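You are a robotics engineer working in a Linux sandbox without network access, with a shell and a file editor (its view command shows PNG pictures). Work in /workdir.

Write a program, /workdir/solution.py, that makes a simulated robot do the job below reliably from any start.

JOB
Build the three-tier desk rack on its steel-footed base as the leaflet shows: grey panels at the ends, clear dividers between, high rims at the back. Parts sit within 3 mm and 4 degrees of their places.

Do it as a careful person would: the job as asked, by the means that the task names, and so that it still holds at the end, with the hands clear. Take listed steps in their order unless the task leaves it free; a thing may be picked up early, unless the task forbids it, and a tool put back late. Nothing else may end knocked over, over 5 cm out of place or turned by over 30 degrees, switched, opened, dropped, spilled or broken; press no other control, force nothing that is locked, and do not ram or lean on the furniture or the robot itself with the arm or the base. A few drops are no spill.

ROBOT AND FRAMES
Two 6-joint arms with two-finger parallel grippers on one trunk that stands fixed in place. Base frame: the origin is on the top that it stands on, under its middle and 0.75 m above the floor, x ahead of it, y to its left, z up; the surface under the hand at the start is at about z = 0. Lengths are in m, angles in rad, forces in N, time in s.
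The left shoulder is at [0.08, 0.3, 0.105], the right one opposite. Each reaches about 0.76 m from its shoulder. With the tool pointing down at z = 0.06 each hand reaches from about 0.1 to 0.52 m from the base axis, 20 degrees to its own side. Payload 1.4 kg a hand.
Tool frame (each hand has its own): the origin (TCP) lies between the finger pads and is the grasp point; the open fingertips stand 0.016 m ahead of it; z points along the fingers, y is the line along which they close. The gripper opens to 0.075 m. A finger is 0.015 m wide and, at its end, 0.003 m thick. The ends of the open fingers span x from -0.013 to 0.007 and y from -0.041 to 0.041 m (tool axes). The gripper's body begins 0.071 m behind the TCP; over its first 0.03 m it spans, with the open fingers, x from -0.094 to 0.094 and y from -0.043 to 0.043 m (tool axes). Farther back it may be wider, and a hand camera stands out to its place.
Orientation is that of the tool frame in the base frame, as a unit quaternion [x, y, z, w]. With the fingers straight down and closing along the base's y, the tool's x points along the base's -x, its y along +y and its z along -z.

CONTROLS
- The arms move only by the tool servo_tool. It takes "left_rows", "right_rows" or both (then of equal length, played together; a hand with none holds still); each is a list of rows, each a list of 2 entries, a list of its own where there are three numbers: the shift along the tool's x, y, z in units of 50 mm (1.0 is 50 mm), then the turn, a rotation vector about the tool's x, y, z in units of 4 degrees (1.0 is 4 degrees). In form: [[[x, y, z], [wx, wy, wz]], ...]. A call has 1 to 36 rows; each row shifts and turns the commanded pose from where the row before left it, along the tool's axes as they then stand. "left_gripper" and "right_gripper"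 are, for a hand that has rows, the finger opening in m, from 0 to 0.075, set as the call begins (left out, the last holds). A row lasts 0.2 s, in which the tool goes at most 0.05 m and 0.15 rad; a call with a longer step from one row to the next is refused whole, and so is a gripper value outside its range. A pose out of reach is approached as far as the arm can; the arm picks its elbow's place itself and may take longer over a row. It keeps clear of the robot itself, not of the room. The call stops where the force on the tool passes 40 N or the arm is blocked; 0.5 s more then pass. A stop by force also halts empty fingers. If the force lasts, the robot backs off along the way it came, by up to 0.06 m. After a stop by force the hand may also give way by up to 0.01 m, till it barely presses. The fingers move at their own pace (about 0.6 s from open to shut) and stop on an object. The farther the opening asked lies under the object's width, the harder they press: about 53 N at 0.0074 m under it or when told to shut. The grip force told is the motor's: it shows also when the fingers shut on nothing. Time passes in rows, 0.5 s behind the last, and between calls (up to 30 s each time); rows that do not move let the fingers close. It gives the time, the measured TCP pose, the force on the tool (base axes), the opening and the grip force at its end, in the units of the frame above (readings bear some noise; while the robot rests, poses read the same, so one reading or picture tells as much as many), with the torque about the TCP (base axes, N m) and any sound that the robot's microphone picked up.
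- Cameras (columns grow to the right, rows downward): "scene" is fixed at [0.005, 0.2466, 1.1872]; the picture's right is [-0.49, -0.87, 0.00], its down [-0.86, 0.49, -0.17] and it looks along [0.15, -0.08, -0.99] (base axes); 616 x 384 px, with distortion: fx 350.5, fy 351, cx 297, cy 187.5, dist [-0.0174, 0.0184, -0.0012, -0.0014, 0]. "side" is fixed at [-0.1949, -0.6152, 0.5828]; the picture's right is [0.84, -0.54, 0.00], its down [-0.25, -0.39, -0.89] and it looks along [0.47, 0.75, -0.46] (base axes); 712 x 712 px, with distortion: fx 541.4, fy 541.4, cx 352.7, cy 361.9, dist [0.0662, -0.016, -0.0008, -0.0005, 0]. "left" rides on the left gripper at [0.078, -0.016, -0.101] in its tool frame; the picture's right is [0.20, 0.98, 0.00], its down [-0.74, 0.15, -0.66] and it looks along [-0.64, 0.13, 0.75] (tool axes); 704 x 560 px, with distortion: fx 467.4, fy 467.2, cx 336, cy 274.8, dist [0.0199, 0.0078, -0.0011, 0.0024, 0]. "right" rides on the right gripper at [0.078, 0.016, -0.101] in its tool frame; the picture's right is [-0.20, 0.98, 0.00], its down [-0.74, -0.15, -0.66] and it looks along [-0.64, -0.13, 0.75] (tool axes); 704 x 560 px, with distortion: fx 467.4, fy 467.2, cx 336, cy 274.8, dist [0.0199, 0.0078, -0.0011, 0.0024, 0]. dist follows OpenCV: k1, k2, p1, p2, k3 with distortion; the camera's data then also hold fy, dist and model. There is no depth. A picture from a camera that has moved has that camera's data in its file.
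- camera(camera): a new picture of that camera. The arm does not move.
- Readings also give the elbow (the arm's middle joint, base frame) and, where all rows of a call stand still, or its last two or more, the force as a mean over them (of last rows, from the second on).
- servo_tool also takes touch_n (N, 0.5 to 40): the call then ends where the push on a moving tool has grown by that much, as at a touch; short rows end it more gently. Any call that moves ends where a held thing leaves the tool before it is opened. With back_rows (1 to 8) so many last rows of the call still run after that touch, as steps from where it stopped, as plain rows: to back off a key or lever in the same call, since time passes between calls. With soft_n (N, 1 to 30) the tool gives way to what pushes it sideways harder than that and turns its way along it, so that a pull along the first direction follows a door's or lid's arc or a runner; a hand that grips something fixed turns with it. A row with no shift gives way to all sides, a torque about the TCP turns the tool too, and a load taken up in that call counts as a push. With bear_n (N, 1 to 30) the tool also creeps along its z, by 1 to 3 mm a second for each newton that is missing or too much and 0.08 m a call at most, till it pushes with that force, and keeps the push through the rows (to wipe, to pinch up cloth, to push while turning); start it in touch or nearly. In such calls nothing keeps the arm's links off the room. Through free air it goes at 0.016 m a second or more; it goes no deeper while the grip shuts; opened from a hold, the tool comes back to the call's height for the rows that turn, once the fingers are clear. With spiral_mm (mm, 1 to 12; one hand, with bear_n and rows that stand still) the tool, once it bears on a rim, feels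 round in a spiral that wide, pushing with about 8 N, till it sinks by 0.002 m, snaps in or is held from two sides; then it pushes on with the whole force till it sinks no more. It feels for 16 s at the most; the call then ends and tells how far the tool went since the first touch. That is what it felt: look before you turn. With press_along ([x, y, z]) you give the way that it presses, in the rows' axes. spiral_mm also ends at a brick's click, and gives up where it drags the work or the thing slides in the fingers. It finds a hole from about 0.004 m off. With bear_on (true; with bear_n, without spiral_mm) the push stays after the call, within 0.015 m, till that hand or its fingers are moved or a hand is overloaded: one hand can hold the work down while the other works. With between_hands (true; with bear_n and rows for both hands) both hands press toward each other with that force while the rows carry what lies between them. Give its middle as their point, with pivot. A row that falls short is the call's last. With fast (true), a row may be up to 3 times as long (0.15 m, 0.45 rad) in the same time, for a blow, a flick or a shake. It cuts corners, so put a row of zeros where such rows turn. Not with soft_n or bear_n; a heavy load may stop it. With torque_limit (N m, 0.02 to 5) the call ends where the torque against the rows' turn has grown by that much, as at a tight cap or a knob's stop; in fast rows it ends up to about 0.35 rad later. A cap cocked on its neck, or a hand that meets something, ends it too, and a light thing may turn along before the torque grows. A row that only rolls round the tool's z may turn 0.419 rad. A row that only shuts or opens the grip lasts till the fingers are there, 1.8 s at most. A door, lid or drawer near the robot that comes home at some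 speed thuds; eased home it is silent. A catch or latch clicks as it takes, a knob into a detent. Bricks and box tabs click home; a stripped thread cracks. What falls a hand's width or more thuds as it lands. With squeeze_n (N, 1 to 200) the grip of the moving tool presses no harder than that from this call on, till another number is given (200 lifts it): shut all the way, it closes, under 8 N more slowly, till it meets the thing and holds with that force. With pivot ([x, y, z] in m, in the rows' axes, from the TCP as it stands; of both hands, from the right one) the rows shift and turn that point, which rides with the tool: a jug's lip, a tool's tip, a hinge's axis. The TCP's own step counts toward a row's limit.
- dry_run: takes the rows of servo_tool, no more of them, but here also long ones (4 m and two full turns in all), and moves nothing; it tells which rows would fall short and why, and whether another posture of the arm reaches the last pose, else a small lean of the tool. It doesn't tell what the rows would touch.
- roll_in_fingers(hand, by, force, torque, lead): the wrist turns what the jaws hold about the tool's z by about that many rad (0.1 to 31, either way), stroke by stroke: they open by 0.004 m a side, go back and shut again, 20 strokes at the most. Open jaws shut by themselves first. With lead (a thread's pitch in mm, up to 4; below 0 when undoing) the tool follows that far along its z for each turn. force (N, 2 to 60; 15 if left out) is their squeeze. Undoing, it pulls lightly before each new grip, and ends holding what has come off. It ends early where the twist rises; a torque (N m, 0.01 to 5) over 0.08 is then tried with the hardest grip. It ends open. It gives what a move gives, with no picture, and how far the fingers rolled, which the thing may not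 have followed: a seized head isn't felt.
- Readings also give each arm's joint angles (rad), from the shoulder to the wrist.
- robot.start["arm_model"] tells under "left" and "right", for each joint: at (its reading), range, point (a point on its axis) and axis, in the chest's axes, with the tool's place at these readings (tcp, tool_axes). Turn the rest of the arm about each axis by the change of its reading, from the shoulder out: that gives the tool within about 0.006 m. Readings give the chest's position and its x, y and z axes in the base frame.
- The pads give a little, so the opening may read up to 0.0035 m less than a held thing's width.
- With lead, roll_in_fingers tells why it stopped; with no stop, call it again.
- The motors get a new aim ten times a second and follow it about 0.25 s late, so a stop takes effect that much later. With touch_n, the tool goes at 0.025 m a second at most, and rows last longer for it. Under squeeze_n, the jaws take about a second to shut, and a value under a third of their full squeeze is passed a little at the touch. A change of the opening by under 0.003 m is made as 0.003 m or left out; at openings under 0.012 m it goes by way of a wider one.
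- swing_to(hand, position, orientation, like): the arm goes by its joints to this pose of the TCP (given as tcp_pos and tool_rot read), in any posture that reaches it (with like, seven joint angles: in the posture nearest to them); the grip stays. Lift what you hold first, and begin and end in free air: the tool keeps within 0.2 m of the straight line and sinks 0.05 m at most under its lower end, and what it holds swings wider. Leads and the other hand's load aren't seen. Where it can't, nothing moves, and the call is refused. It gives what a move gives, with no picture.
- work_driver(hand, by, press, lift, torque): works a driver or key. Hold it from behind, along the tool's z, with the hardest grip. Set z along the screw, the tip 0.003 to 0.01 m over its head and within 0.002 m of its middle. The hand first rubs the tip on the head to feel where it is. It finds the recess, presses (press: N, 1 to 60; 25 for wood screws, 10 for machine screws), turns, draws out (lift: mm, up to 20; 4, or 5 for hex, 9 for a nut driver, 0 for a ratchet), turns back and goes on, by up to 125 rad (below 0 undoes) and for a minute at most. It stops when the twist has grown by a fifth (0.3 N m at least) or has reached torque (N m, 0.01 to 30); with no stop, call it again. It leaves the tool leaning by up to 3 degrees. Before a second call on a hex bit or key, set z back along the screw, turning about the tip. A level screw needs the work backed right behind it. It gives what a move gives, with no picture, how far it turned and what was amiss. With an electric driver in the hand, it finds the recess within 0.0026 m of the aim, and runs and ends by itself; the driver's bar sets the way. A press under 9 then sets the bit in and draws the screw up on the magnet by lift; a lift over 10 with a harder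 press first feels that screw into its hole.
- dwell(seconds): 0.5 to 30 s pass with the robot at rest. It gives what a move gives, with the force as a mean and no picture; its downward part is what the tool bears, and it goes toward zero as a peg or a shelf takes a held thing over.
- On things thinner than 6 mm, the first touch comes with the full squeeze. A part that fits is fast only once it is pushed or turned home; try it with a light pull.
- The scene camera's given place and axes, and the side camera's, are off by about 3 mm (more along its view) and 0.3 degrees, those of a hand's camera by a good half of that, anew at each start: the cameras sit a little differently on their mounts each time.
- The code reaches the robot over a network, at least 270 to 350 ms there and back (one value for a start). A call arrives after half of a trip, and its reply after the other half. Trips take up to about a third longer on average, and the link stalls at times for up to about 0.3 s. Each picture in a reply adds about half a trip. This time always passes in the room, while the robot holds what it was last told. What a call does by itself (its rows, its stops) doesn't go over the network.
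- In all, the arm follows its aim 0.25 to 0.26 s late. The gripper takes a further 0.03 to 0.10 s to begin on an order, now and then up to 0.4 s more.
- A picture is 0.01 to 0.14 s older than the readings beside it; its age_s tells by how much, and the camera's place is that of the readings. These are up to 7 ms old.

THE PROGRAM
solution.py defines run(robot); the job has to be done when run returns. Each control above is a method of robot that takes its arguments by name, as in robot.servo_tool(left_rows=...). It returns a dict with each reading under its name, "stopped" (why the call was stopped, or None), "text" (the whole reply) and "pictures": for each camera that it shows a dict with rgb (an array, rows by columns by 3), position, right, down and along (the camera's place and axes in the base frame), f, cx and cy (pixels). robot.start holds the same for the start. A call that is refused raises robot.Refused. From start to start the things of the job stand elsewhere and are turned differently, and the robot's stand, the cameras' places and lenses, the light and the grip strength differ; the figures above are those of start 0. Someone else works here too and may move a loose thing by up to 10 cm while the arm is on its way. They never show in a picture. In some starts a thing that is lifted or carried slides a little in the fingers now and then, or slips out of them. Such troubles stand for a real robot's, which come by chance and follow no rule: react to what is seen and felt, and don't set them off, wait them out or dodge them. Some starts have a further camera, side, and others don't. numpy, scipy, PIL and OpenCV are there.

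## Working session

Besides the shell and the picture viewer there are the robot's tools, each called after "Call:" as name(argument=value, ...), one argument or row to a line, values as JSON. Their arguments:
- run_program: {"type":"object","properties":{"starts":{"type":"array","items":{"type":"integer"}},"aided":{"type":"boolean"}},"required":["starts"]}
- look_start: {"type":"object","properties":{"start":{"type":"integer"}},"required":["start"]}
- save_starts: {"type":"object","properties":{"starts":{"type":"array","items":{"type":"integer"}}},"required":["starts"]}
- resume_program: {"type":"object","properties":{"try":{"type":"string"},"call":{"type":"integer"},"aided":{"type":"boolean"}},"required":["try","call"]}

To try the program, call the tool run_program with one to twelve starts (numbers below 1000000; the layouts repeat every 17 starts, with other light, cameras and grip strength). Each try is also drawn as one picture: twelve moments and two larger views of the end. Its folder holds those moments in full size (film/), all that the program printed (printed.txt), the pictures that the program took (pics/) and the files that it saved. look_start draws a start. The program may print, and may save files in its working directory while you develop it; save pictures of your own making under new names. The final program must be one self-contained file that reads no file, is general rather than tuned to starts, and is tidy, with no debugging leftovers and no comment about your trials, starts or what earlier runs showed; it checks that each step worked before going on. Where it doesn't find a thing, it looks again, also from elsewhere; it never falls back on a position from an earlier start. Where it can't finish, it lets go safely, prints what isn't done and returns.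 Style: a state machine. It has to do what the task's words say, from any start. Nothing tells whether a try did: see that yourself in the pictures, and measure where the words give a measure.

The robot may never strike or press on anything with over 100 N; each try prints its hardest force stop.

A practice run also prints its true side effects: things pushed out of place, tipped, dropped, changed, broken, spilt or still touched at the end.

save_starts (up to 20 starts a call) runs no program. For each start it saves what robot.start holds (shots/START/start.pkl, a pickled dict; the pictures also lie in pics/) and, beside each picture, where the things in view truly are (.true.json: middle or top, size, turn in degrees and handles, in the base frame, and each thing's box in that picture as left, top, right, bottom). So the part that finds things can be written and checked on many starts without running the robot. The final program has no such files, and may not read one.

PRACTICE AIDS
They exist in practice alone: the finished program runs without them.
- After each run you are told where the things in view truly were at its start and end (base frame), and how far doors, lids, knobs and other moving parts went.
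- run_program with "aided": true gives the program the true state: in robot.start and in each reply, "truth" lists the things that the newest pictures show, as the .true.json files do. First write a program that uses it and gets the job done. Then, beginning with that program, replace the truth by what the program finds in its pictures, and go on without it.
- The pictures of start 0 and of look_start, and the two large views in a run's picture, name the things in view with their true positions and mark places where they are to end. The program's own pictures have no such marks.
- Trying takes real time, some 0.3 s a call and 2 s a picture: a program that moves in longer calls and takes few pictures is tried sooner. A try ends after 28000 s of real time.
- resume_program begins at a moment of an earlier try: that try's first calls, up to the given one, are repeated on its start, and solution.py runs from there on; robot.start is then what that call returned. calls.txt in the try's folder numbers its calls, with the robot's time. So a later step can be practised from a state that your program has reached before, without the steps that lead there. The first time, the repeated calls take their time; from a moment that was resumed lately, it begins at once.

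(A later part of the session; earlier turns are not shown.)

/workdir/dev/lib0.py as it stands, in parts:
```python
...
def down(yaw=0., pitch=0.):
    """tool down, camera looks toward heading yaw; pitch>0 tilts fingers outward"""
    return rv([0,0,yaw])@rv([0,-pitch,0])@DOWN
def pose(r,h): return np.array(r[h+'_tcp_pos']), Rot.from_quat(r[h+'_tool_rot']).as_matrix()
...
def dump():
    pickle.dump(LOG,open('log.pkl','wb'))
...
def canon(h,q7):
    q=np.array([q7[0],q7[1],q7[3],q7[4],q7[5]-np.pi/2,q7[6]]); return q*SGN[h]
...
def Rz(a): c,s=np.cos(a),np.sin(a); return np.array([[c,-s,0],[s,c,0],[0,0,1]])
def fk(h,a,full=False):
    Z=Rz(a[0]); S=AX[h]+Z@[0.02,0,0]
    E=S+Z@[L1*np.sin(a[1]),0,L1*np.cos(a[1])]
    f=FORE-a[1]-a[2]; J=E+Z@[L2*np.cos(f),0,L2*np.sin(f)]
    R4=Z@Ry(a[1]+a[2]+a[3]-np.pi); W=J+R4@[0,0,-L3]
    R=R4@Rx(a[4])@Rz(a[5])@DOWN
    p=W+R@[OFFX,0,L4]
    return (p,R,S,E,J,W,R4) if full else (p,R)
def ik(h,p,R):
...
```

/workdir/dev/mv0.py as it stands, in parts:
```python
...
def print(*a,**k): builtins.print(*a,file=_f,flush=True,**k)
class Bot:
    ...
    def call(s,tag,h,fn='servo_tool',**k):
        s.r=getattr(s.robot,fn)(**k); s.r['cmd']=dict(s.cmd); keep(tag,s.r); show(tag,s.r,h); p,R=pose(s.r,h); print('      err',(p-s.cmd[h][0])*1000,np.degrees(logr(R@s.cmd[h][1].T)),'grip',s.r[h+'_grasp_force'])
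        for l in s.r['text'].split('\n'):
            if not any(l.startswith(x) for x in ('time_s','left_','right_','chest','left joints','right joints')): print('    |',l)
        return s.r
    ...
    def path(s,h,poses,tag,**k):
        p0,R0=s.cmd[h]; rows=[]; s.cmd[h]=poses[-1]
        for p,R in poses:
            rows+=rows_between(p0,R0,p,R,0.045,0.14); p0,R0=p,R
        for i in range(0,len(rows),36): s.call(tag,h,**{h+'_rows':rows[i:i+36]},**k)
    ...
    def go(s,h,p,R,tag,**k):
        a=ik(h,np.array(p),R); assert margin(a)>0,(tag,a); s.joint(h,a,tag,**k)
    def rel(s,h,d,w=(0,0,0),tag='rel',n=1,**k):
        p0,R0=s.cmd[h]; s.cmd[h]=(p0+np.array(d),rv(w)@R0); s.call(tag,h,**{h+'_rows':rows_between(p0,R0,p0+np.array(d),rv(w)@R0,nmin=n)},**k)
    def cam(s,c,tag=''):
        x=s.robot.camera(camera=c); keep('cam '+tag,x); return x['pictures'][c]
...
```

```bash
cd /workdir/dev; cat t5.py; timeout 300 python t5.py | tail -40; head -c 5000 ../runs/005_start14/log.txt
```

```text
from trk0 import *
from scipy.optimize import least_squares
p,V=pickle.load(open('fit4.pkl','rb'))
objs=[Tm(Rz(np.radians(94)),[.23,.251,0]),Tm(Rz(np.radians(49)),[.524,.223,0]),Tm(Rz(np.radians(-91)),[.269,-.122,0])]
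def grav(h,a):
    p,R,S,E,J,W,R4=fk(h,a,True)
    M=[((S+E)/2,1.2,1),((E+J)/2,1.0,2),((J+W)/2,.45,3),(W+R@[0,0,.02],.4,4),(W+R@[.01,0,.08],.6,5)]
    ay=Rz(a[0])[:,1];ax=[(S,Z),(S,ay),(E,ay),(J,ay),(W,R4[:,0]),(W,-R[:,2])]
    return np.array([sum(np.cross(c-o,[0,0,-9.8*m])@u for c,m,k in M if k>=j) for j,(o,u) in enumerate(ax)])
h='left'
D=[]
for f,k,T,q in V:
    if h in f and q>0.7:
        c=loadcam(f);Tt=c.T@inv(Tm(CAMR[h],CAM[h]));a=ik(h,Tt[:3,3],Tt[:3,:3]);D.append((a,k,T,grav(h,a),f))
def res(v,mode):
    r=[]
    for a,k,T,g,f in D:
        aa=a+v[:6]+v[6:12]*g*(mode>0)
        p,R=fk(h,aa);Tc=Tm(R,p)@Tm(CAMR[h],CAM[h])@ex(v[12:18]);To=objs[k]@ex([v[18+3*k],v[19+3*k],0,0,0,v[20+3*k]])
        if mode>1:
            Tt=To@inv(T)@inv(Tm(CAMR[h],CAM[h])@ex(v[12:18]));r.append((ik(h,Tt[:3,3],Tt[:3,:3])-aa)/.005)
        else:
            e=lg(inv(Tc)@To@inv(T));r.append(e/([.001]*3+[.005]*3))
    return np.r_[np.ravel(r),v[:6]/.05,v[6:12]/.05,v[12:18]/([.002]*3+[.003]*3),v[18:]/([.0003,.0003,.005]*3)]
for mode in (0,1,2):
    s=least_squares(res,np.zeros(27),args=(mode,));r=s.fun[:6*len(D)].reshape(-1,6)
    print('mode',mode,'off',np.degrees(s.x[:6]),'comp',np.degrees(s.x[6:12]),'cam',s.x[12:15]*1000,np.degrees(s.x[15:18]),'rms',r.std(0))
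for d,x in zip(D,r): print(d[4][-12:-9],np.degrees(x*.005).round(2),d[0].round(2),d[3].round(2))
mode 0 off [-0.0859  0.4418 -0.5176  0.9728  0.198  -2.7428] comp [ 0. -0.  0.  0.  0.  0.] cam [-0.0158 -0.4231  3.5423] [-0.1841 -0.0665 -0.0477] rms [1.7167 1.1051 1.3658 1.4464 1.3372 0.9384]
mode 1 off [-0.1051  0.4523 -0.4513  0.7896  0.265  -2.7102] comp [ 0.     -0.0001  0.0096  0.8292 -1.223  -0.2477] cam [-0.0629 -0.0171  3.1878] [-0.1666 -0.0811 -0.0597] rms [1.6103 1.0547 1.2851 1.1896 1.3458 0.9704]
mode 2 off [-0.1211  0.3352 -2.2679  0.783   0.277  -2.7015] comp [ 0.      0.0388  0.392   0.8234 -1.2121  0.6113] cam [-0.391   0.354   2.7371] [-0.24   -0.0136  0.0061] rms [0.8409 1.8329 1.6964 1.4174 1.3045 1.1224]
050 [-0.29 -0.99  0.9  -0.59  0.19  0.49] [-0.39 -0.41  2.12  1.4   0.01 -1.82] [ 0.    1.74  4.86  0.06 -0.06  0.  ]
052 [ 0.75  0.8  -0.06  0.09  0.07 -0.83] [-1.05 -0.34  2.21  1.36  0.34 -0.87] [ 0.    2.02  4.64 -0.17 -0.22  0.01]
055 [-0.17  0.11  0.42 -0.41 -0.32 -0.04] [ 0.42 -0.48  2.21  1.41 -0.54 -1.72] [0.   1.2  4.81 0.   0.23 0.  ]
057 [ 0.01 -0.01  0.2  -0.26 -0.19 -0.03] [ 0.16 -0.31  2.07  1.45 -0.29 -0.78] [ 0.    2.29  4.67 -0.14  0.12 -0.01]
060 [-0.12 -0.2   0.36 -0.24  0.08  0.09] [-0.1  -0.38  1.98  1.46 -0.12  0.93] [ 0.    1.86  4.8   0.09  0.11 -0.01]
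062 [-0.02 -0.16  0.21 -0.08  0.1  -0.06] [-0.56 -0.29  2.01  1.42  0.22  1.68] [ 0.    2.56  4.81  0.01 -0.06 -0.  ]
065 [-0.24  0.27 -0.19 -0.12  0.07 -0.07] [-0.33 -0.17  1.98  1.43  0.16  1.82] [ 0.    3.38  4.69 -0.13 -0.03  0.  ]
067 [-0.27 -1.23  0.84 -0.56  0.02 -0.13] [ 0.06 -0.36  2.08  1.4  -0.14  1.89] [0.   2.09 4.84 0.03 0.13 0.  ]
070 [-0.22 -0.25  0.37 -0.26  0.16  0.55] [-0.61  0.13  1.61  1.08  0.58 -1.53] [ 0.    6.26  5.21  0.4  -0.33  0.02]
072 [-0.14 -0.4  -0.26  0.21  0.41  0.24] [-0.12  0.58  0.99  1.36 -0.26 -1.21] [0.   9.29 4.96 0.27 0.09 0.01]
075 [ 0.18  0.31 -0.53  0.73 -0.13 -0.18] [ 0.35  0.44  1.41  1.32 -0.7  -1.59] [ 0.    8.16  4.78 -0.03  0.31 -0.  ]
077 [ 0.25 -0.38  0.26 -0.4   0.03  0.29] [ 0.04 -0.03  1.76  0.97 -0.41 -0.39] [ 0.    5.11  5.36  0.56  0.18 -0.01]
080 [ 0.1  -0.22 -0.3   0.38 -0.39  0.17] [-0.47  0.43  1.19  1.29  0.48  0.66] [ 0.    8.27  5.01  0.29 -0.21  0.01]
082 [ 0.16 -0.07 -0.37  0.41 -0.3  -0.  ] [-0.52  0.63  1.04  1.4   0.71  1.87] [ 0.    9.54  4.88  0.11 -0.31 -0.02]
085 [-0.15  0.25 -1.03  0.74  0.27  0.29] [-0.1   0.61  1.04  1.32 -0.11  1.64] [ 0.    9.53  5.    0.24  0.12 -0.01]
087 [-0.1  -0.17 -0.27  0.22  0.22  0.31] [ 0.27  0.44  1.25  1.28 -0.61  1.85] [ 0.    8.36  5.03  0.25  0.35 -0.  ]
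090 [-0.21  0.41  0.29 -0.25 -0.68 -0.05] [ 0.67 -0.43  2.3   1.29 -0.59 -1.6 ] [ 0.    1.48  4.78 -0.03  0.26 -0.  ]
092 [ 0.09  0.38  0.23 -0.36 -0.82 -0.25] [ 0.6  -0.39  2.29  1.31 -0.27 -0.24] [ 0.    1.64  4.64 -0.16  0.13 -0.02]
095 [ 0.2   0.98 -0.8   0.64  0.87 -0.51] [-0.53  0.01  1.97  1.31 -0.45 -1.84] [ 0.    4.63  4.57 -0.18  0.19 -0.  ]
097 [ 0.17  0.57 -0.29  0.12  0.35 -0.3 ] [-0.71  0.01  1.96  1.05  0.06  0.45] [ 0.    4.95  4.88  0.12 -0.01  0.  ]
table t 1.6 p [0.3609 0.4206 0.1406] rot [-0.4602  1.2654 17.8313] F [-1.2, 1.6, -2.4] w 0.075 q [-0.374, 0.401, 0.0, 1.281, 1.48, 1.567, -0.063] stop None []
      err [ 0.9  0.6 -9.4] [-0.6415  1.1777  0.6433] grip 0.0
w t 3.2 p [0.3592 0.4208 0.1414] rot [-0.5754  1.4961 17.3779] F [0.6, -0.4, -2.5] w 0.075 q [-0.375, 0.401, 0.0, 1.281, 1.487, 1.567, -0.072] stop None []
      err [-0.8  0.8 -8.6] [-0.7895  1.388   0.1903] grip 0.0
w t 5.6 p [0.3595 0.4211 0.1421] rot [-0.4603  1.2658 17.4915] F [2.1, -0.5, -0.3] w 0.04 q [-0.377, 0.398, 0.0, 1.281, 1.485, 1.567, -0.072] stop None []
      err [-0.5  1.1 -7.9] [-0.6418  1.1782  0.3036] grip 0.1
w t 8.0 p [0.3595 0.4208 0.1423] rot [-0.4603  1.266  17.3782] F [0.0, 0.0, -1.7] w 0.02 q [-0.375, 0.398, 0.0, 1.279, 1.487, 1.569, -0.072] stop None []
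      err [-0.5  0.8 -7.7] [-0.6419  1.1784  0.1903] grip 0.1
w t 10.2 p [0.359  0.4211 0.1426] rot [-0.4603  1.3809 17.4914] F [-1.4, 0.4, -2.6] w 0.006 q [-0.377, 0.398, 0.0, 1.279, 1.489, 1.567, -0.072] stop None []
      err [-1.   1.1 -7.4] [-0.6589  1.2916  0.3036] grip 0.1
w t 12.4 p [0.3594 0.4208 0.1429] rot [-0.3453  1.266  17.3782] F [0.9, -0.2, -1.2] w 0.0 q [-0.375, 0.398, 0.0, 1.279, 1.489, 1.569, -0.072] stop None []
      err [-0.6  0.8 -7.1] [-0.5285  1.1956  0.1903] grip 43.3
up t 15.7 p [ 0.1691 -0.53    0.1683] rot [ -0.7212  -0.3606 -61.1799] F [-1.6, 4.2, -2.4] w 0.075 q [-1.115, 0.103, 0.0, 1.543, 1.485, 1.578, -0.047] stop None []
      err [-0.9  0.  -1.7] [-0.7657  0.0663  1.8445] grip 0.1
w t 17.4 p [ 0.1692 -0.5287  0.1685] rot [ -0.482    0.     -62.4186] F [-1.6, 3.8, -2.4] w 0.075 q [-1.117, 0.103, 0.0, 1.543, 1.491, 1.578, -0.028] stop None []
      err [-0.8  1.3 -1.5] [-0.3909  0.2397  0.6064] grip 0.1
w t 19.8 p [ 0.169  -0.5283  0.1687] rot [ -0.482    0.     -62.4186] F [-1.5, 4.5, -2.7] w 0.04 q [-1.117, 0.103, 0.0, 1.541, 1.494, 1.578, -0.028] stop None []
      err [-1.   1.7 -1.3] [-0.3909  0.2397  0.6064] grip 0.2
w t 22.1 p [ 0.1691 -0.5288  0.1678] rot [ -0.3615   0.3615 -62.4186] F [-0.9, 4.3, -3.0] w 0.02 q [-1.117, 0.108, 0.0, 1.539, 1.494, 1.578, -0.028] stop None []
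      err [-0.9  1.2 -2.2] [-0.1134  0.4729  0.6064] grip 0.0
w t 24.3 p [ 0.1692 -0.5291  0.1679] rot [ -0.482    0.1205 -62.4186] F [0.1, 0.8, -0.4] w 0.006 q [-1.117, 0.108, 0.0, 1.539, 1.492, 1.578, -0.028] stop None []
      err [-0.8  0.9 -2.1] [-0.331   0.3374  0.6064] grip 0.1
w t 26.7 p [ 0.1692 -0.5293  0.1679] rot [ -0.482    0.1205 -62.4186] F [0.0, 0.6, -1.3] w 0.075 q [-1.117, 0.108, 0.0, 1.539, 1.492, 1.578, -0.028] stop None []
      err [-0.8  0.7 -2.1] [-0.331   0.3374  0.6064] grip 0.1
pan t 30.3 p [ 0.2837 -0.498   0.1498] rot [ 0.3437  0.9167 -1.4896] F [-3.3, 3.4, -2.2] w 0.075 q [-0.637, 0.257, 0.0, 1.44, 1.461, 1.574, -0.611] stop None []
      err [-6.3  2.  -0.2] [ 0.3437  0.9167 -1.4896] grip 0.1
pan t 32.3 p [ 0.2517 -0.4545  0.1599] rot [-0.1146  0.2292  0.2292] F [2.7, -2.2, 0.7] w 0.075 q [-0.578, 0.045, 0.0, 1.641, 1.457, 1.574, -0.581] stop None []
      err [ 1.7 -4.5 -0.1] [-0.1146  0.2292  0.2292] grip 0.1
pan t 36.1 p [ 0.285  -0.444   0.1488] rot [ -0.1214   0.8495 -66.7432] F [-2.8, 3.4, -1.5] w 0.075 q [-0.649, 0.14, 0.0, 1.583, 1.433, 1.574, 0.518] stop None []
      err [-5.   6.  -1.2] [0.3584 0.7269 2.0105] grip 0.1
pan t 41.0 p [ 0.2897 -0.4311  0.1485] rot [ 0.4728  0.7091 49.2853] F [2.9, -0.9, 2.5] w 0.075 q [-0.36, 0.031, 0.0, 1.703, 1.422, 1.573, -1.22] stop None []
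      err [-0.3 -1.1 -1.5] [ 0.1137  0.8184 -2.28  ] grip 0.1
pre t 43.2 p [ 0.3034 -0.3052  0.1945] rot [ 13.0729 -18.3265  66.9529] F [-0.5, -0.6, -1.5] w 0.075 q [-0.098, -0.115, 0.0, 1.639, 1.517, 1.215, -1.262] stop None []
      err [ 3.4 -5.2 -5.5] [-1.3559  1.1694 -0.8683] grip 0.1
look t 45.7 p [ 0.306  -0.0862  0.214 ] rot [ 49.2491 -49.3815  78.6397] F [3.6, -0.7, 3.3] w 0.075 q [0.333, -0.206, 0.0, 1.918, 0.827, 0.569, -0.876] stop None []
      err [ 6.  -6.2 -6. ] [-2.3086  0.5499 -0.9505] grip 0.0
l t 47.6 p [0.299  0.3005 0.1501] rot [-0.4584  0.6875 -0.3438] F [3.1, 0.7, 2.0] w 0.02 q [-0.005, 0.056, 0.0, 1.672, 1.428, 1.562, -0.014] stop None []
      err [-1.   0.5  0.1] [-0.4584  0.6875 -0.3438] grip 0.1
l t 49.6 p [0.3138 0.1245 0.131 ] rot [-0.4583  0.8021 -1.4896] F [-3.5, 2.2, -2.3] w 0.02 q [0.529, 0.293, 0.0, 1.466, 1.389, 1.557, 0.504] stop None []
      err [-6.2  4.5  1. ] [-0.4583  0.8021 -1.4896] grip 0.0
l t 54.0 p [0.3181 0.102  0.1313] rot [ -0.5074  -0.2537 -88.5407] F [-3.0, 3.2, -2.0] w 0.02 q [0.747, 0.316, 0.0, 1.433, 1.391, 1.562, -0.799] stop None []
      err [-1.9  2.   1.3] [-0.4863  0.1619  1.413 ] grip 0.1
l t 56.4 p [0.3188 0.1024 0.1313] rot [ -0.6347  -0.3808 -88.8644] F [-0.5, -0.5, -0.2] w 0.075 q [0.745, 0.316, 0.0, 1.433, 1.389, 1.56, -0.808] stop None []
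      err [-1.2  2.4  1.3] [-0.6484  0.1618  1.0889] grip 0.0
l t 62.8 p [0.3187 0.1179 0.1277] rot [ 0.8488  0.8488 66.3289] F [2.9, -2.9, 2.1] w 0.0203 q [0.471, 0.162, 0.0, 1.641, 1.356
```

```bash
cd /workdir/dev; cat mont.py enh.py t8.py; python mont.py ../view/m.png 4 0.62 0 ../shots/{1,2,3,4,5,6,7,8,9,10,11,12,13,14,15,16}/pics/000_scene.png
```

```text
import sys
from PIL import Image, ImageDraw
# usage: mont.py out cols scale rot files...
out=sys.argv[1]; cols=int(sys.argv[2]); sc=float(sys.argv[3]); rot=int(sys.argv[4]); fs=sys.argv[5:]
ims=[]
for f in fs:
    i=Image.open(f).convert('RGB')
    if rot: i=i.rotate(rot,expand=True)
    i=i.resize((int(i.width*sc),int(i.height*sc)),Image.LANCZOS)
    ImageDraw.Draw(i).text((4,4),'/'.join(f.split('/')[-3:]),fill=(255,255,0)); ims.append(i)
w=max(i.width for i in ims);h=max(i.height for i in ims)
W=Image.new('RGB',(w*cols,h*((len(ims)+cols-1)//cols)))
for j,i in enumerate(ims): W.paste(i,((j%cols)*w,(j//cols)*h))
W.save(out)
import sys, numpy as np, cv2
# enh.py in out x0 y0 x1 y1 scale [hi] ; picture rotated 180 first if hand cam
f,out=sys.argv[1:3]; x0,y0,x1,y1=map(int,sys.argv[3:7]); sc=float(sys.argv[7]); hi=float(sys.argv[8]) if len(sys.argv)>8 else 80
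im=cv2.imread(f)
if 'left' in f or 'right' in f: im=im[::-1,::-1]
im=im[y0:y1,x0:x1].astype(np.float32)
im=np.clip(im/hi,0,1)**0.8*255
cv2.imwrite(out,cv2.resize(im,None,fx=sc,fy=sc,interpolation=cv2.INTER_CUBIC).clip(0,255).astype(np.uint8))
from trk0 import *
from scipy.linalg import solve
To=Tm(Rz(-np.pi/2),[.293,-.475,0])
fs=[('../runs/005_start14/pics/%03d_right.png'%i,w,To) for i,w in ((24,.006),(28,.075),(30,.075),(33,.075),(35,.075))]+[('../runs/003_start3/pics/019_right.png',.075,Tm(Rz(-np.pi/2),[.293,-.075,0]))]
sh=Shape(*holder(Q0));V=[]
for f,w,To in fs:
    c=loadcam(f);prep(c,gmask(c,'right',w))
    T0=inv(c.T)@To;A=adj(inv(T0));C=A@np.diag([.008]*3+[.04]*3)**2@A.T
    T,q,_=find(c,sh,T0,C,black=False);Tc=To@inv(T)
    print(f[-14:],round(q,2),(Tc[:3,3]-c.T[:3,3])*1000,np.degrees(logr(Tc[:3,:3]@c.T[:3,:3].T)));V.append([c,T,q])
p=dict(Q0);keys=[k for k in p if k not in('h','zc')]
for it in range(8):
    Hs=np.eye(len(keys))*1e-1;gs=np.zeros(len(keys))
    S=Shape(*holder(p));dP=[Shape(*holder({**p,k:p[k]+1}),S.n).P-S.P for k in keys]
    for v in V:
        c,T=v[:2];T,v[2],_=refine(c,S,T,T,np.eye(6),(2,1.5,1) if it<4 else (1,1),black=False);v[1]=T
        i,uv,t,n,ln,pol=visible(c,S,T,black=False);off,w,q=search(c,uv,t,n,pol,4 if it<4 else 1.5);J=jac(c,T,S.P[i],n);w=w*ln
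        K=np.array([(J[:,:3]*d[i]).sum(1) for d in dP]).T
        A=J.T@(J*w[:,None]);Bm=J.T@(K*w[:,None]);Hs+=K.T@(K*w[:,None])-Bm.T@solve(A,Bm);gs+=K.T@(w*off)-Bm.T@solve(A,J.T@(w*off))
    for k,x in zip(keys,solve(Hs,gs)): p[k]+=x
print({k:round(float(x),2) for k,x in p.items()});print([round(float(v[2]),2) for v in V])
S=Shape(*holder(p))
ims=[overlay(V[j][0],[(S,V[j][1],())],1.3,220)[::-1,::-1][200:] for j in (1,2,0,4)]
cv2.imwrite('../view/a.png',np.vstack([np.hstack(ims[:2]),np.hstack(ims[2:])]))
```

View /workdir/view/m.png

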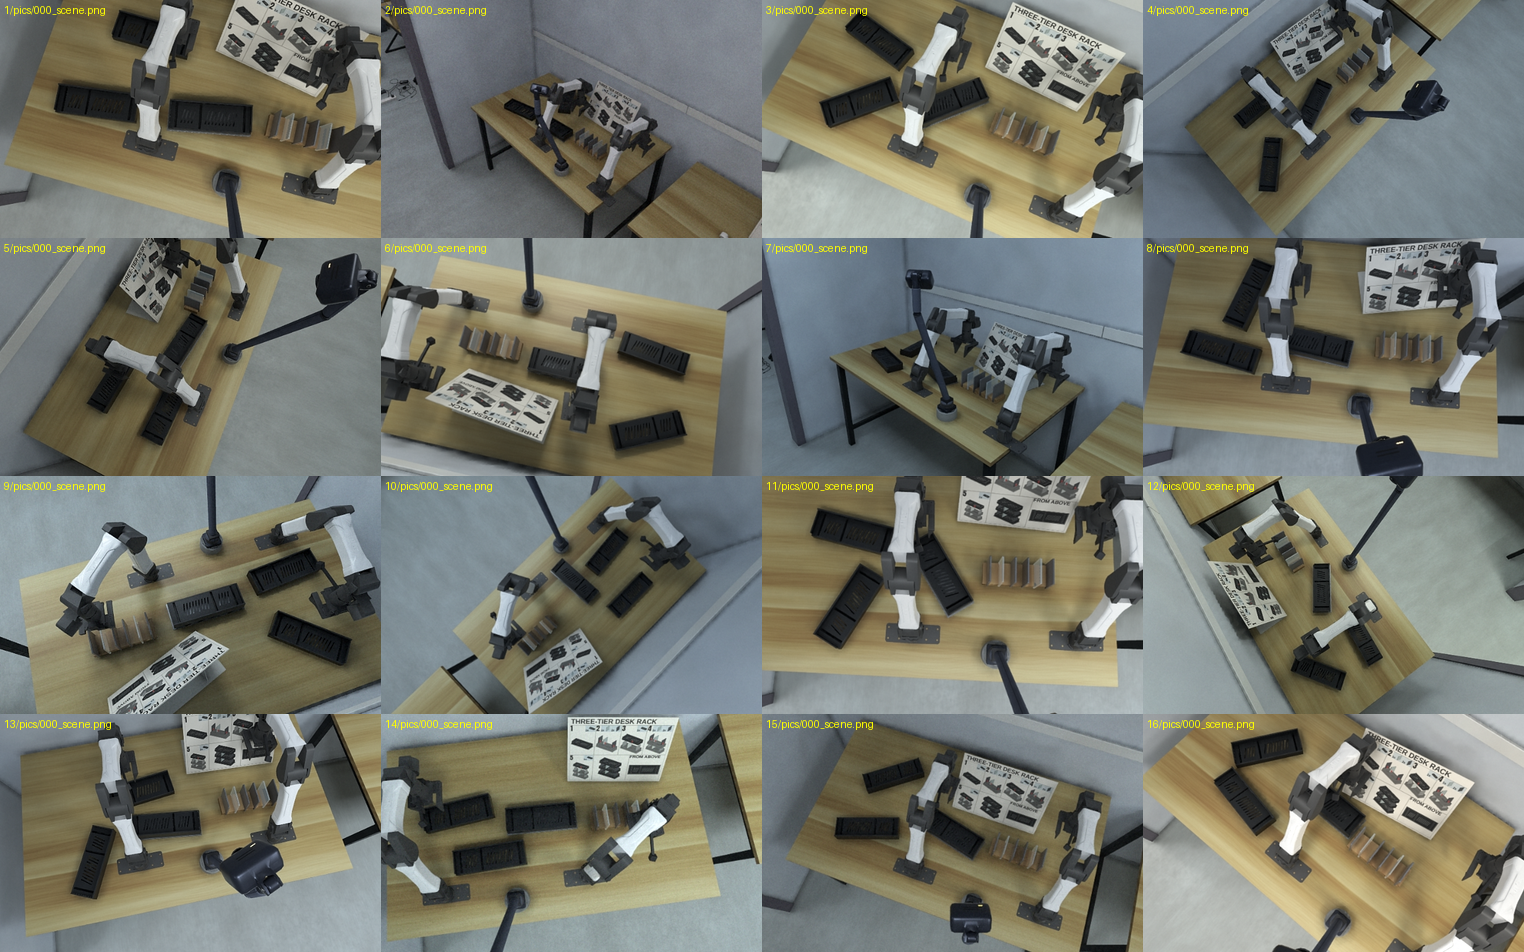

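```bash
cd /workdir/dev; python - <<'E'
import pickle,numpy as np
from lib0 import *
for s in range(17):
    r=pickle.load(open(f'../shots/{s}/start.pkl','rb'))
    o=[]
    for h in ('left','right'):
        p,R=fk(h,canon(h,r[h+'_joint angles'])); P,Q=pose(r,h); o+=list((p-P)*1000)
    print(s,np.round(o,1),r['chest position'],r['arm_model']['left']['joints'][0]['point'] if 'joints' in r['arm_model']['left'] else '', r['left_tcp_pos'],r['right_tcp_pos'])
print(r['arm_model']['left']); print(r.keys()); print(r['text'][:1500] if 'text' in r else '')
E
cat > e4.py <<'E'
def run(robot):
    b=Bot(robot); L,R='left','right'; rng=np.random.default_rng(0)
    def wig(h,n,tag):
        a0=ik(h,*b.cmd[h]); a=a0.copy()
        for i in range(n):
            a=np.clip(a+rng.choice([-1,1],6)*rng.choice([.004,.01,.02,.035],6),a0-.06,a0+.06)
            b.path(h,[fk(h,a)]*2,tag)
        b.path(h,[fk(h,a0)],'back')
    b.go(R,[0.3,-0.35,0.18],down(0.3,0.4),'pre'); wig(R,24,'wigR1')
    b.go(L,[0.36,0.2,0.18],down(-0.3,0.5),'pre'); wig(L,24,'wigL1')
    print(robot.dry_run(left_rows=[[[0,0,0],[0,0,0]],[[0,0,-9],[0,0,0]]]))
    p,Rm=b.cmd[L]
    b.call('swing',L,'swing_to',hand=L,position=[float(x) for x in p],orientation=[float(x) for x in Rot.from_matrix(Rm).as_quat()])
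    b.rel(L,[0,0,0],tag='still',n=2)
    y=np.radians(82); c=np.array([0.25,0.034,0])+Rz(y)@[0,0.049,0]; Rg=down(y-np.pi)
    b.go(L,c+[0,0,0.11],Rg,'over',left_gripper=0.035); b.cam(L,'over')
    b.rel(L,[0,0,-0.052],tag='down',n=5); b.cam(L,'down')
    b.rel(L,[0,0,0],tag='shut',n=5,left_gripper=0.); b.cam('scene')
    for i in range(6): b.rel(L,[0,0,-0.004],tag='press',n=2)
    b.rel(L,[0,0,0.024],tag='unpress',n=2)
    for i in range(8): b.rel(L,[0,0,0.006],tag='lift',n=2)
    b.cam('scene'); b.cam('side'); b.call('dwell',L,'dwell',seconds=1)
    b.rel(L,[0,0,-0.045],tag='lower',n=4)
    b.rel(L,[0.09,0.0,0],w=(0,0,0.7),tag='drag',n=15); b.cam('scene')
    b.rel(L,[0,0,-0.03],tag='touch',n=5,touch_n=6)
    b.rel(L,[0,0,0],tag='still',n=2)
    b.rel(L,[0,0,0],tag='open',n=3,left_gripper=0.035)
    b.rel(L,[0,0,0.08],tag='up',n=3); b.cam('scene')
    p,Rm=b.cmd[L]
    b.call('swing',L,'swing_to',hand=L,position=[float(x) for x in p],orientation=[float(x) for x in Rot.from_matrix(Rm).as_quat()])
    dump()
E
cat lib0.py mv0.py e4.py > ../solution.py; cat fake.py
```

```text
0 [-0.3  0.1 -0.2  0.1 -0.1  0.1] [-0.0001, 0.0001, 0.1051]  [0.3982, 0.294, 0.1111] [0.3971, -0.2949, 0.1272]
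1 [-0.   0.3  0.1  0.1 -0.   0. ] [-0.0, -0.0, 0.105]  [0.3972, 0.2941, 0.1179] [0.3874, -0.2196, 0.1258]
2 [ 0.   0.   0.2 -0.4 -0.2 -0. ] [-0.0, 0.0002, 0.1052]  [0.3979, 0.2945, 0.1172] [0.3983, -0.2946, 0.1239]
3 [-0.3  0.2  0.  -0.   0.5  0.6] [0.0001, 0.0001, 0.105]  [0.3974, 0.2939, 0.1144] [0.398, -0.295, 0.1217]
4 [-0.2 -0.1  0.1 -0.3 -0.2 -0. ] [-0.0, 0.0001, 0.1051]  [0.3972, 0.2942, 0.121] [0.3976, -0.2948, 0.1257]
5 [-0.2  0.1  0.3  0.1  0.1  0. ] [-0.0, -0.0, 0.105]  [0.3975, 0.2941, 0.1142] [0.3982, -0.2942, 0.1221]
6 [-0.3 -0.4  0.1 -0.4  0.2  0.2] [-0.0, -0.0001, 0.1049]  [0.3988, 0.2946, 0.1235] [0.3983, -0.2974, 0.1235]
7 [-0.   0.1 -0.5 -0.2  0.1 -0. ] [-0.0001, -0.0001, 0.1051]  [0.3973, 0.2944, 0.1161] [0.3977, -0.2945, 0.1224]
8 [-0.   0.1 -0.1 -0.4  0.2 -0.2] [0.0001, 0.0, 0.1051]  [0.398, 0.2943, 0.1092] [0.3979, -0.2945, 0.1298]
9 [-0.2  0.4  0.1 -0.5 -0.1 -0.3] [0.0002, -0.0001, 0.105]  [0.3978, 0.294, 0.1178] [0.1922, -0.5283, 0.123]
10 [-0.4 -0.3 -0.  -0.3 -0.4  0.1] [0.0001, 0.0002, 0.105]  [0.3983, 0.2949, 0.1109] [0.1645, -0.5316, 0.121]
11 [-0.3 -0.1 -0.4  0.   0.  -0.6] [0.0001, 0.0, 0.105]  [0.3979, 0.2947, 0.1143] [0.3985, -0.294, 0.1221]
12 [-0.1 -0.1 -0.4 -0.1 -0.2  0.1] [-0.0001, -0.0, 0.105]  [0.3983, 0.2942, 0.1112] [0.3986, -0.2943, 0.1216]
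13 [ 0.  -0.3 -0.2  0.1 -0.2  0.1] [-0.0001, -0.0001, 0.1049]  [0.3971, 0.2949, 0.1187] [0.3977, -0.2954, 0.1255]
14 [ 0.1 -0.   0.   0.  -0.1 -0.6] [0.0, -0.0001, 0.1049]  [0.3973, 0.2946, 0.1137] [0.17, -0.534, 0.1221]
15 [-0.2 -0.3 -0.1 -0.4 -0.4  0.2] [-0.0001, -0.0003, 0.105]  [0.3983, 0.2949, 0.1145] [0.3979, -0.2948, 0.1222]
16 [-0.1  0.3  0.2 -0.3  0.3 -0.2] [0.0001, 0.0001, 0.1052]  [0.3971, 0.2938, 0.1062] [0.3981, -0.2949, 0.1211]
{'at': [0.01012, 0.43843, 0.0, 1.36537, 1.35123, 1.55788, 0.01361], 'range': [[-2.58309, 3.01942], [-1.53589, 2.05949], [0.0, 0.0], [0.03491, 3.05433], [-1.53589, 1.53589], [0.03491, 3.10669], [-2.05949, 2.05949]], 'point': [[0.06, 0.3, -0.0409], [0.08, 0.2998, 0.0], [0.08, 0.2998, 0.0], [0.1921, 0.2986, 0.2391], [0.4443, 0.2961, 0.2409], [0.4828, 0.2957, 0.1663], [0.4428, 0.2957, 0.1316]], 'axis': [[0.0, 0.0, -1.0], [0.0101, 1.0, 0.0], [0.0, 0.0, 0.0], [0.0101, 1.0, 0.0], [0.0101, 1.0, 0.0], [0.9999, -0.0101, -0.0135], [0.0136, 0.0129, 0.9998]], 'slides': [False, False, False, False, False, False, False], 'tcp': [0.397, 0.2938, 0.0012], 'tool_axes': [[-0.9999, -0.0035, 0.0137], [-0.0037, 0.9999, -0.0128], [-0.0136, -0.0129, -0.9998]]}
dict_keys(['stopped', 'text', 'time_s', 'left_tcp_pos', 'left_tool_rot', 'left_contact_force', 'left_wrist_torque', 'left_width', 'left_grasp_force', 'left_joint angles', 'left_elbow', 'right_tcp_pos', 'right_tool_rot', 'right_contact_force', 'right_wrist_torque', 'right_width', 'right_grasp_force', 'right_joint angles', 'right_elbow', 'chest position', 'chest axes', 'pictures', 'arm_model'])
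time_s: 0.0
left_tcp_pos: [0.3971, 0.2938, 0.1062]
left_tool_rot: [-0.002, 1.0, -0.006, -0.007]
left_contact_force: [0.6, -0.6, -0.4]
left_wrist_torque: [-0.03, 0.0, 0.01]
left_width: 0.075
left_grasp_force: 0.0
left_joint angles: [0.01, 0.438, 0.0, 1.365, 1.351, 1.559, 0.014]
left_elbow: [0.1921, 0.2989, 0.344]
right_tcp_pos: [0.3981, -0.2949, 0.1211]
right_tool_rot: [0.003, 1.0, 0.005, -0.01]
right_contact_force: [-0.1, 1.1, 0.4]
right_wrist_torque: [0.0, -0.01, 0.0]
right_width: 0.075
right_grasp_force: 0.0
right_joint angles: [0.009, 0.454, 0.0, 1.286, 1.424, 1.56, 0.014]
right_elbow: [0.1959, -0.2991, 0.3422]
chest position: [0.0001, 0.0001, 0.1052]
chest axes: [[1.0, 0.0, 0.0], [0.0, 1.0, 0.0], [0.0, 0.0, 1.0]]
# checks reachability asserts of an exploration script without the simulator
import pickle,sys,os
os.chdir('/workdir/dev')
g={}; exec(open('/workdir/solution.py').read(),g)
class F:
    start=pickle.load(open(f'/workdir/shots/{sys.argv[1]}/start.pkl','rb'))
    def __getattr__(s,n): return lambda **k: dict(s.start)
g['print']=lambda *a,**k:None; g['dump']=lambda:None
g['run'](F()); print('ok')
```

```bash
cd /workdir/dev; sed -i 's/b.rel(L,\[0.09,0.0,0\],w=(0,0,0.7)/b.rel(L,[0.07,0.04,0],w=(0,0,-0.7)/' e4.py; cat lib0.py mv0.py e4.py > ../solution.py; python fake.py 5
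```

```text
ok
```

Call:
run_program(
  starts=[5],
  aided=true,
)

```text
start 5: the program ran to its end; ended at 116 s after 88 calls; force stops 0; side effects: none; picture: runs/006_start5/film.png
truly, at the start (base frame, m): rack base middle [0.25, 0.034, 0.029], turned 82.0 degrees; grey end panel middle [0.293, -0.165, 0.055], turned -90.0 degrees; clear rack divider middle [0.293, -0.209, 0.055], turned -90.0 degrees; grey end panel middle [0.293, -0.253, 0.055], turned -90.0 degrees; black rack shelf middle [0.185, 0.385, 0.025], turned -91.0 degrees; grey end panel middle [0.293, -0.297, 0.055], turned -90.0 degrees; clear rack divider middle [0.293, -0.341, 0.055], turned -90.0 degrees; grey end panel middle [0.293, -0.385, 0.055], turned -90.0 degrees; black rack shelf middle [0.482, 0.365, 0.025], turned 87.0 degrees; leaflet middle [0.539, -0.212, 0.133], turned -85.0 degrees
truly, at the end (base frame, m): rack base middle [0.296, 0.039, 0.029], turned 49.0 degrees; grey end panel middle [0.293, -0.165, 0.055], turned -90.0 degrees; clear rack divider middle [0.293, -0.209, 0.055], turned -90.0 degrees; grey end panel middle [0.293, -0.253, 0.055], turned -90.0 degrees; black rack shelf middle [0.185, 0.385, 0.025], turned -91.0 degrees; grey end panel middle [0.293, -0.297, 0.055], turned -90.0 degrees; clear rack divider middle [0.293, -0.341, 0.055], turned -90.0 degrees; grey end panel middle [0.293, -0.385, 0.055], turned -90.0 degrees; black rack shelf middle [0.482, 0.365, 0.025], turned 87.0 degrees; leaflet middle [0.539, -0.212, 0.133], turned -85.0 degrees
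```

```bash
cd /workdir; grep -v '^wig' runs/006_start5/log.txt | awk '/^back/{c++} c>=2' | sed -e 's/ q \[.*\] stop/ stop/' | cut -c1-420; cd dev; python - <<'E'
from lib0 import *
L=pickle.load(open('../runs/006_start5/log.pkl','rb'))
import matplotlib
E
```

```text
back t 67.2 p [0.3587 0.2008 0.1786] rot [ -4.643  -27.1616 -15.5541] F [3.1, -0.5, 2.7] w 0.075 stop None []
      err [-1.3  0.8 -1.4] [-0.442   1.3739  1.1209] grip 0.1
{'stopped': None, 'text': 'left hand would fall short: row 2 (row 2: joint 4 at its end (1 is at the shoulder); short by 0.316 m and 0.0 rad; no clear posture reaches the last pose from here)', 'left hand would fall short': 'row 2 (row 2: joint 4 at its end (1 is at the shoulder); short by 0.316 m and 0.0 rad; no clear posture reaches the last pose from here)', 'truth': [{'name': 'rack base', 'centre': [0.25, 0.034, 
swing t 68.6 p [0.3602 0.2005 0.1791] rot [ -4.6432 -27.5112 -16.1353] F [2.4, 0.1, 3.0] w 0.075 stop None []
      err [ 0.2  0.5 -0.9] [-0.3556  0.9949  0.5678] grip 0.0
still t 69.8 p [0.3601 0.2004 0.1791] rot [ -4.5273 -27.5119 -16.1357] F [1.9, 0.1, 1.8] w 0.075 stop None []
      err [ 0.1  0.4 -0.9] [-0.2459  0.9783  0.5958] grip 0.1
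over t 74.3 p [0.2014 0.0434 0.1096] rot [ -0.1295  -0.5182 -96.8942] F [-1.2, 4.3, -1.9] w 0.035 stop None []
      err [-0.0769  2.5805 -0.4   ] [-0.4213 -0.2143  1.1052] grip 0.1
down t 76.7 p [0.2021 0.0414 0.065 ] rot [ -0.1297  -0.5187 -97.3796] F [0.0, 0.7, 2.5] w 0.035 stop None []
      err [0.6231 0.5805 7.    ] [-0.4212 -0.2143  0.6198] grip 0.0
shut t 79.2 p [0.2019 0.0398 0.0646] rot [ -0.5205  -0.6506 -98.7586] F [1.4, 0.5, 3.9] w 0.0057 stop None []
      err [ 0.4231 -1.0195  6.6   ] [-0.7332 -0.03   -0.7601] grip 54.9
press t 81.1 p [0.202  0.0398 0.0645] rot [ -0.5205  -0.6506 -98.7586] F [0.8, -0.4, 6.0] w 0.0057 stop None []
      err [ 0.5231 -1.0195 10.5   ] [-0.7332 -0.03   -0.7601] grip 55.2
press t 82.4 p [0.2021 0.0398 0.0643] rot [ -0.5205  -0.6506 -98.7586] F [1.4, -1.4, 8.8] w 0.0057 stop None []
      err [ 0.6231 -1.0195 14.3   ] [-0.7332 -0.03   -0.7601] grip 54.6
press t 83.6 p [0.2021 0.0398 0.0642] rot [ -0.5205  -0.6506 -98.7586] F [1.7, -2.4, 12.3] w 0.0057 stop None []
      err [ 0.6231 -1.0195 18.2   ] [-0.7332 -0.03   -0.7601] grip 54.3
press t 84.9 p [0.2022 0.0399 0.064 ] rot [ -0.5205  -0.9108 -98.7577] F [2.4, -3.7, 15.1] w 0.0057 stop None []
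      err [ 0.7231 -0.9195 22.    ] [-0.9061 -0.1803 -0.7601] grip 55.2
press t 86.1 p [0.202  0.0399 0.0638] rot [ -0.2603  -1.1714 -98.9186] F [1.1, -3.2, 17.8] w 0.0057 stop None []
      err [ 0.5231 -0.9195 25.8   ] [-0.9286 -0.5036 -0.9217] grip 55.1
press t 87.4 p [0.2023 0.0402 0.0636] rot [ -0.3905  -1.5618 -98.9161] F [0.5, -3.4, 20.2] w 0.0057 stop None []
      err [ 0.8231 -0.6195 29.6   ] [-1.2632 -0.6426 -0.9216] grip 54.6
unpress t 88.7 p [0.2027 0.0407 0.0645] rot [ -0.3905  -1.5618 -98.9161] F [-1.1, 3.1, 2.9] w 0.0057 stop None []
      err [ 1.2231 -0.1195  6.5   ] [-1.2632 -0.6426 -0.9216] grip 54.8
lift t 89.9 p [0.202  0.041  0.0649] rot [ -0.2603  -1.1714 -98.9186] F [-0.8, 4.3, -1.0] w 0.0057 stop None []
      err [0.5231 0.1805 0.9   ] [-0.9286 -0.5036 -0.9217] grip 55.1
lift t 91.2 p [0.2006 0.0416 0.0654] rot [ -0.3899  -0.2599 -98.5112] F [-1.2, 5.0, -5.5] w 0.0057 stop None []
      err [-0.8769  0.7805 -4.6   ] [-0.3983  0.109  -0.5117] grip 54.6
lift t 92.4 p [0.199  0.042  0.0665] rot [ -0.9091   0.5195 -98.1862] F [-2.3, 4.9, -6.6] w 0.0057 stop None []
      err [-2.4769  1.1805 -9.5   ] [-0.1803  0.9058 -0.1885] grip 55.4
lift t 93.7 p [0.1953 0.0443 0.0707] rot [ -1.1688   1.948  -98.1774] F [-1.8, 5.1, -9.1] w 0.0057 stop None []
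      err [ -6.1769   3.4805 -11.3   ] [ 0.6204  1.9053 -0.1885] grip 54.5
lift t 94.9 p [0.1958 0.0435 0.076 ] rot [ -1.1694   1.9491 -98.1024] F [-1.6, 4.4, -8.5] w 0.0057 stop None []
      err [ -5.6769   2.6805 -12.    ] [ 0.6209  1.9067 -0.1135] grip 55.1
lift t 96.1 p [0.1958 0.0438 0.0808] rot [ -1.1694   2.2089 -98.1   ] F [-2.6, 3.5, -8.5] w 0.0057 stop None []
      err [ -5.6769   2.9805 -13.2   ] [ 0.7939  2.0571 -0.1135] grip 55.0
lift t 97.3 p [0.1962 0.0428 0.0866] rot [ -1.1694   2.2089 -98.1   ] F [-1.3, 3.4, -9.1] w 0.0057 stop None []
      err [ -5.2769   1.9805 -13.4   ] [ 0.7939  2.0571 -0.1135] grip 55.3
lift t 98.6 p [0.1961 0.0431 0.0912] rot [ -1.1694   2.4687 -98.0974] F [-1.8, 4.0, -9.5] w 0.0057 stop None []
      err [ -5.3769   2.2805 -14.8   ] [ 0.9669  2.2075 -0.1135] grip 54.6
dwell t 101.6 p [0.1959 0.0432 0.0923] rot [ -1.0394   2.5986 -98.0966] F [-1.3, 3.2, -8.5] w 0.0057 stop None []
      err [ -5.5769   2.3805 -13.7   ] [ 1.1286  2.1961 -0.1135] grip 55.3
lower t 103.2 p [0.1944 0.0445 0.0661] rot [ -1.0395   2.079  -98.1019] F [-1.1, -1.6, 2.7] w 0.0057 stop None []
      err [-7.0769  3.6805  5.1   ] [ 0.7826  1.8954 -0.1135] grip 55.4
drag t 107.1 p [0.2622 0.071  0.0639] rot [  -3.9233   -2.0343 -133.5374] F [0.8, -5.0, 5.3] w 0.006 stop None []
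      err [-9.2769 -9.8195  2.9   ] [-2.6045  2.3161  4.5179] grip 55.2
touch t 109.4 p [0.2612 0.0707 0.0639] rot [  -3.9257   -3.3441 -133.474 ] F [-0.7, 0.1, -1.4] w 0.0057 stop stopped in row 3 (left hand): the force on the tool changed by as much as was asked; the commanded pose now lies on the row's line, as far along as the tool got []
      err [-10.2769 -10.1195  32.9   ] [-3.5706  1.949   4.5626] grip 55.1
    | stopped in row 3 (left hand): the force on the tool changed by as much as was asked; the commanded pose now lies on the row's line, as far along as the tool got
still t 110.7 p [0.2611 0.0707 0.0639] rot [  -3.9226   -3.3415 -133.3687] F [-0.6, -0.1, -0.1] w 0.0057 stop None []
      err [-10.3769 -10.1195  32.9   ] [-3.5692  1.9482  4.6679] grip 54.8
open t 112.8 p [0.2608 0.0704 0.0639] rot [  -3.9195   -3.3388 -133.2636] F [-0.9, -0.4, -0.4] w 0.0347 stop None []
      err [-10.6769 -10.4195  32.9   ] [-3.5679  1.9475  4.7731] grip 0.0
up t 114.3 p [0.2666 0.0697 0.1366] rot [  -3.929    -3.2014 -133.7323] F [-0.4, -1.2, -1.2] w 0.0347 stop None []
      err [ -4.8769 -11.1195  25.6   ] [-3.463   1.9897  4.3067] grip 0.1
swing t 115.9 p [0.2662 0.0822 0.1114] rot [  -1.4723    1.1778 -137.0686] F [1.1, -2.4, 0.4] w 0.0347 stop None []
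      err [-5.2769  1.3805  0.4   ] [0.4463 1.3974 1.0291] grip 0.0Traceback (most recent call last):
  File "<stdin>", line 3, in <module>
ModuleNotFoundError: No module named 'matplotlib'
```

```bash
cd /workdir/dev; cat > t9.py <<'E'
from lib0 import *
import cv2
L=pickle.load(open('../runs/006_start5/log.pkl','rb'))
im=np.full((6*160,1400,3),255,np.uint8)
for k,(h,tag) in enumerate((('right','wigR1'),('left','wigL1'))):
    D=[(ik(h,*r['cmd'][h]),canon(h,r[h+'_joint angles'])) for t,r in L if t==tag]
    C=np.array([d[0] for d in D]);Q=np.array([d[1] for d in D])
    for j in range(6):
        best=None
        for d in np.arange(0,.03,.0005):
          for b in np.arange(-.03,.03,.001):
            p=np.clip(Q[:-1,j],C[1:,j]+b-d,C[1:,j]+b+d);e=np.std(p-Q[1:,j])**2+np.mean(p-Q[1:,j])**2
            if best is None or e<best[0]: best=(e,d,b)
        print(h,j,'rms %.4f d %.4f b %.4f'%(best[0]**.5,*best[1:]))
        m=C[:,j].mean()
        for A,col in ((C,(0,0,255)),(Q,(255,0,0))):
            P=np.int32([(k*700+10+i*28,j*160+80-(a-m)*1100) for i,a in enumerate(A[:,j])]);cv2.polylines(im,[P],False,col,1,cv2.LINE_AA)
cv2.imwrite('../view/a.png',im)
E
python t9.py
```

```text
right 0 rms 0.0028 d 0.0075 b -0.0020
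right 1 rms 0.0016 d 0.0110 b 0.0000
right 2 rms 0.0025 d 0.0155 b 0.0040
right 3 rms 0.0021 d 0.0130 b 0.0000
right 4 rms 0.0017 d 0.0125 b 0.0010
right 5 rms 0.0020 d 0.0090 b 0.0010
left 0 rms 0.0020 d 0.0065 b 0.0010
left 1 rms 0.0019 d 0.0150 b 0.0020
left 2 rms 0.0023 d 0.0155 b 0.0020
left 3 rms 0.0017 d 0.0140 b 0.0010
left 4 rms 0.0025 d 0.0090 b 0.0000
left 5 rms 0.0011 d 0.0120 b -0.0010
```

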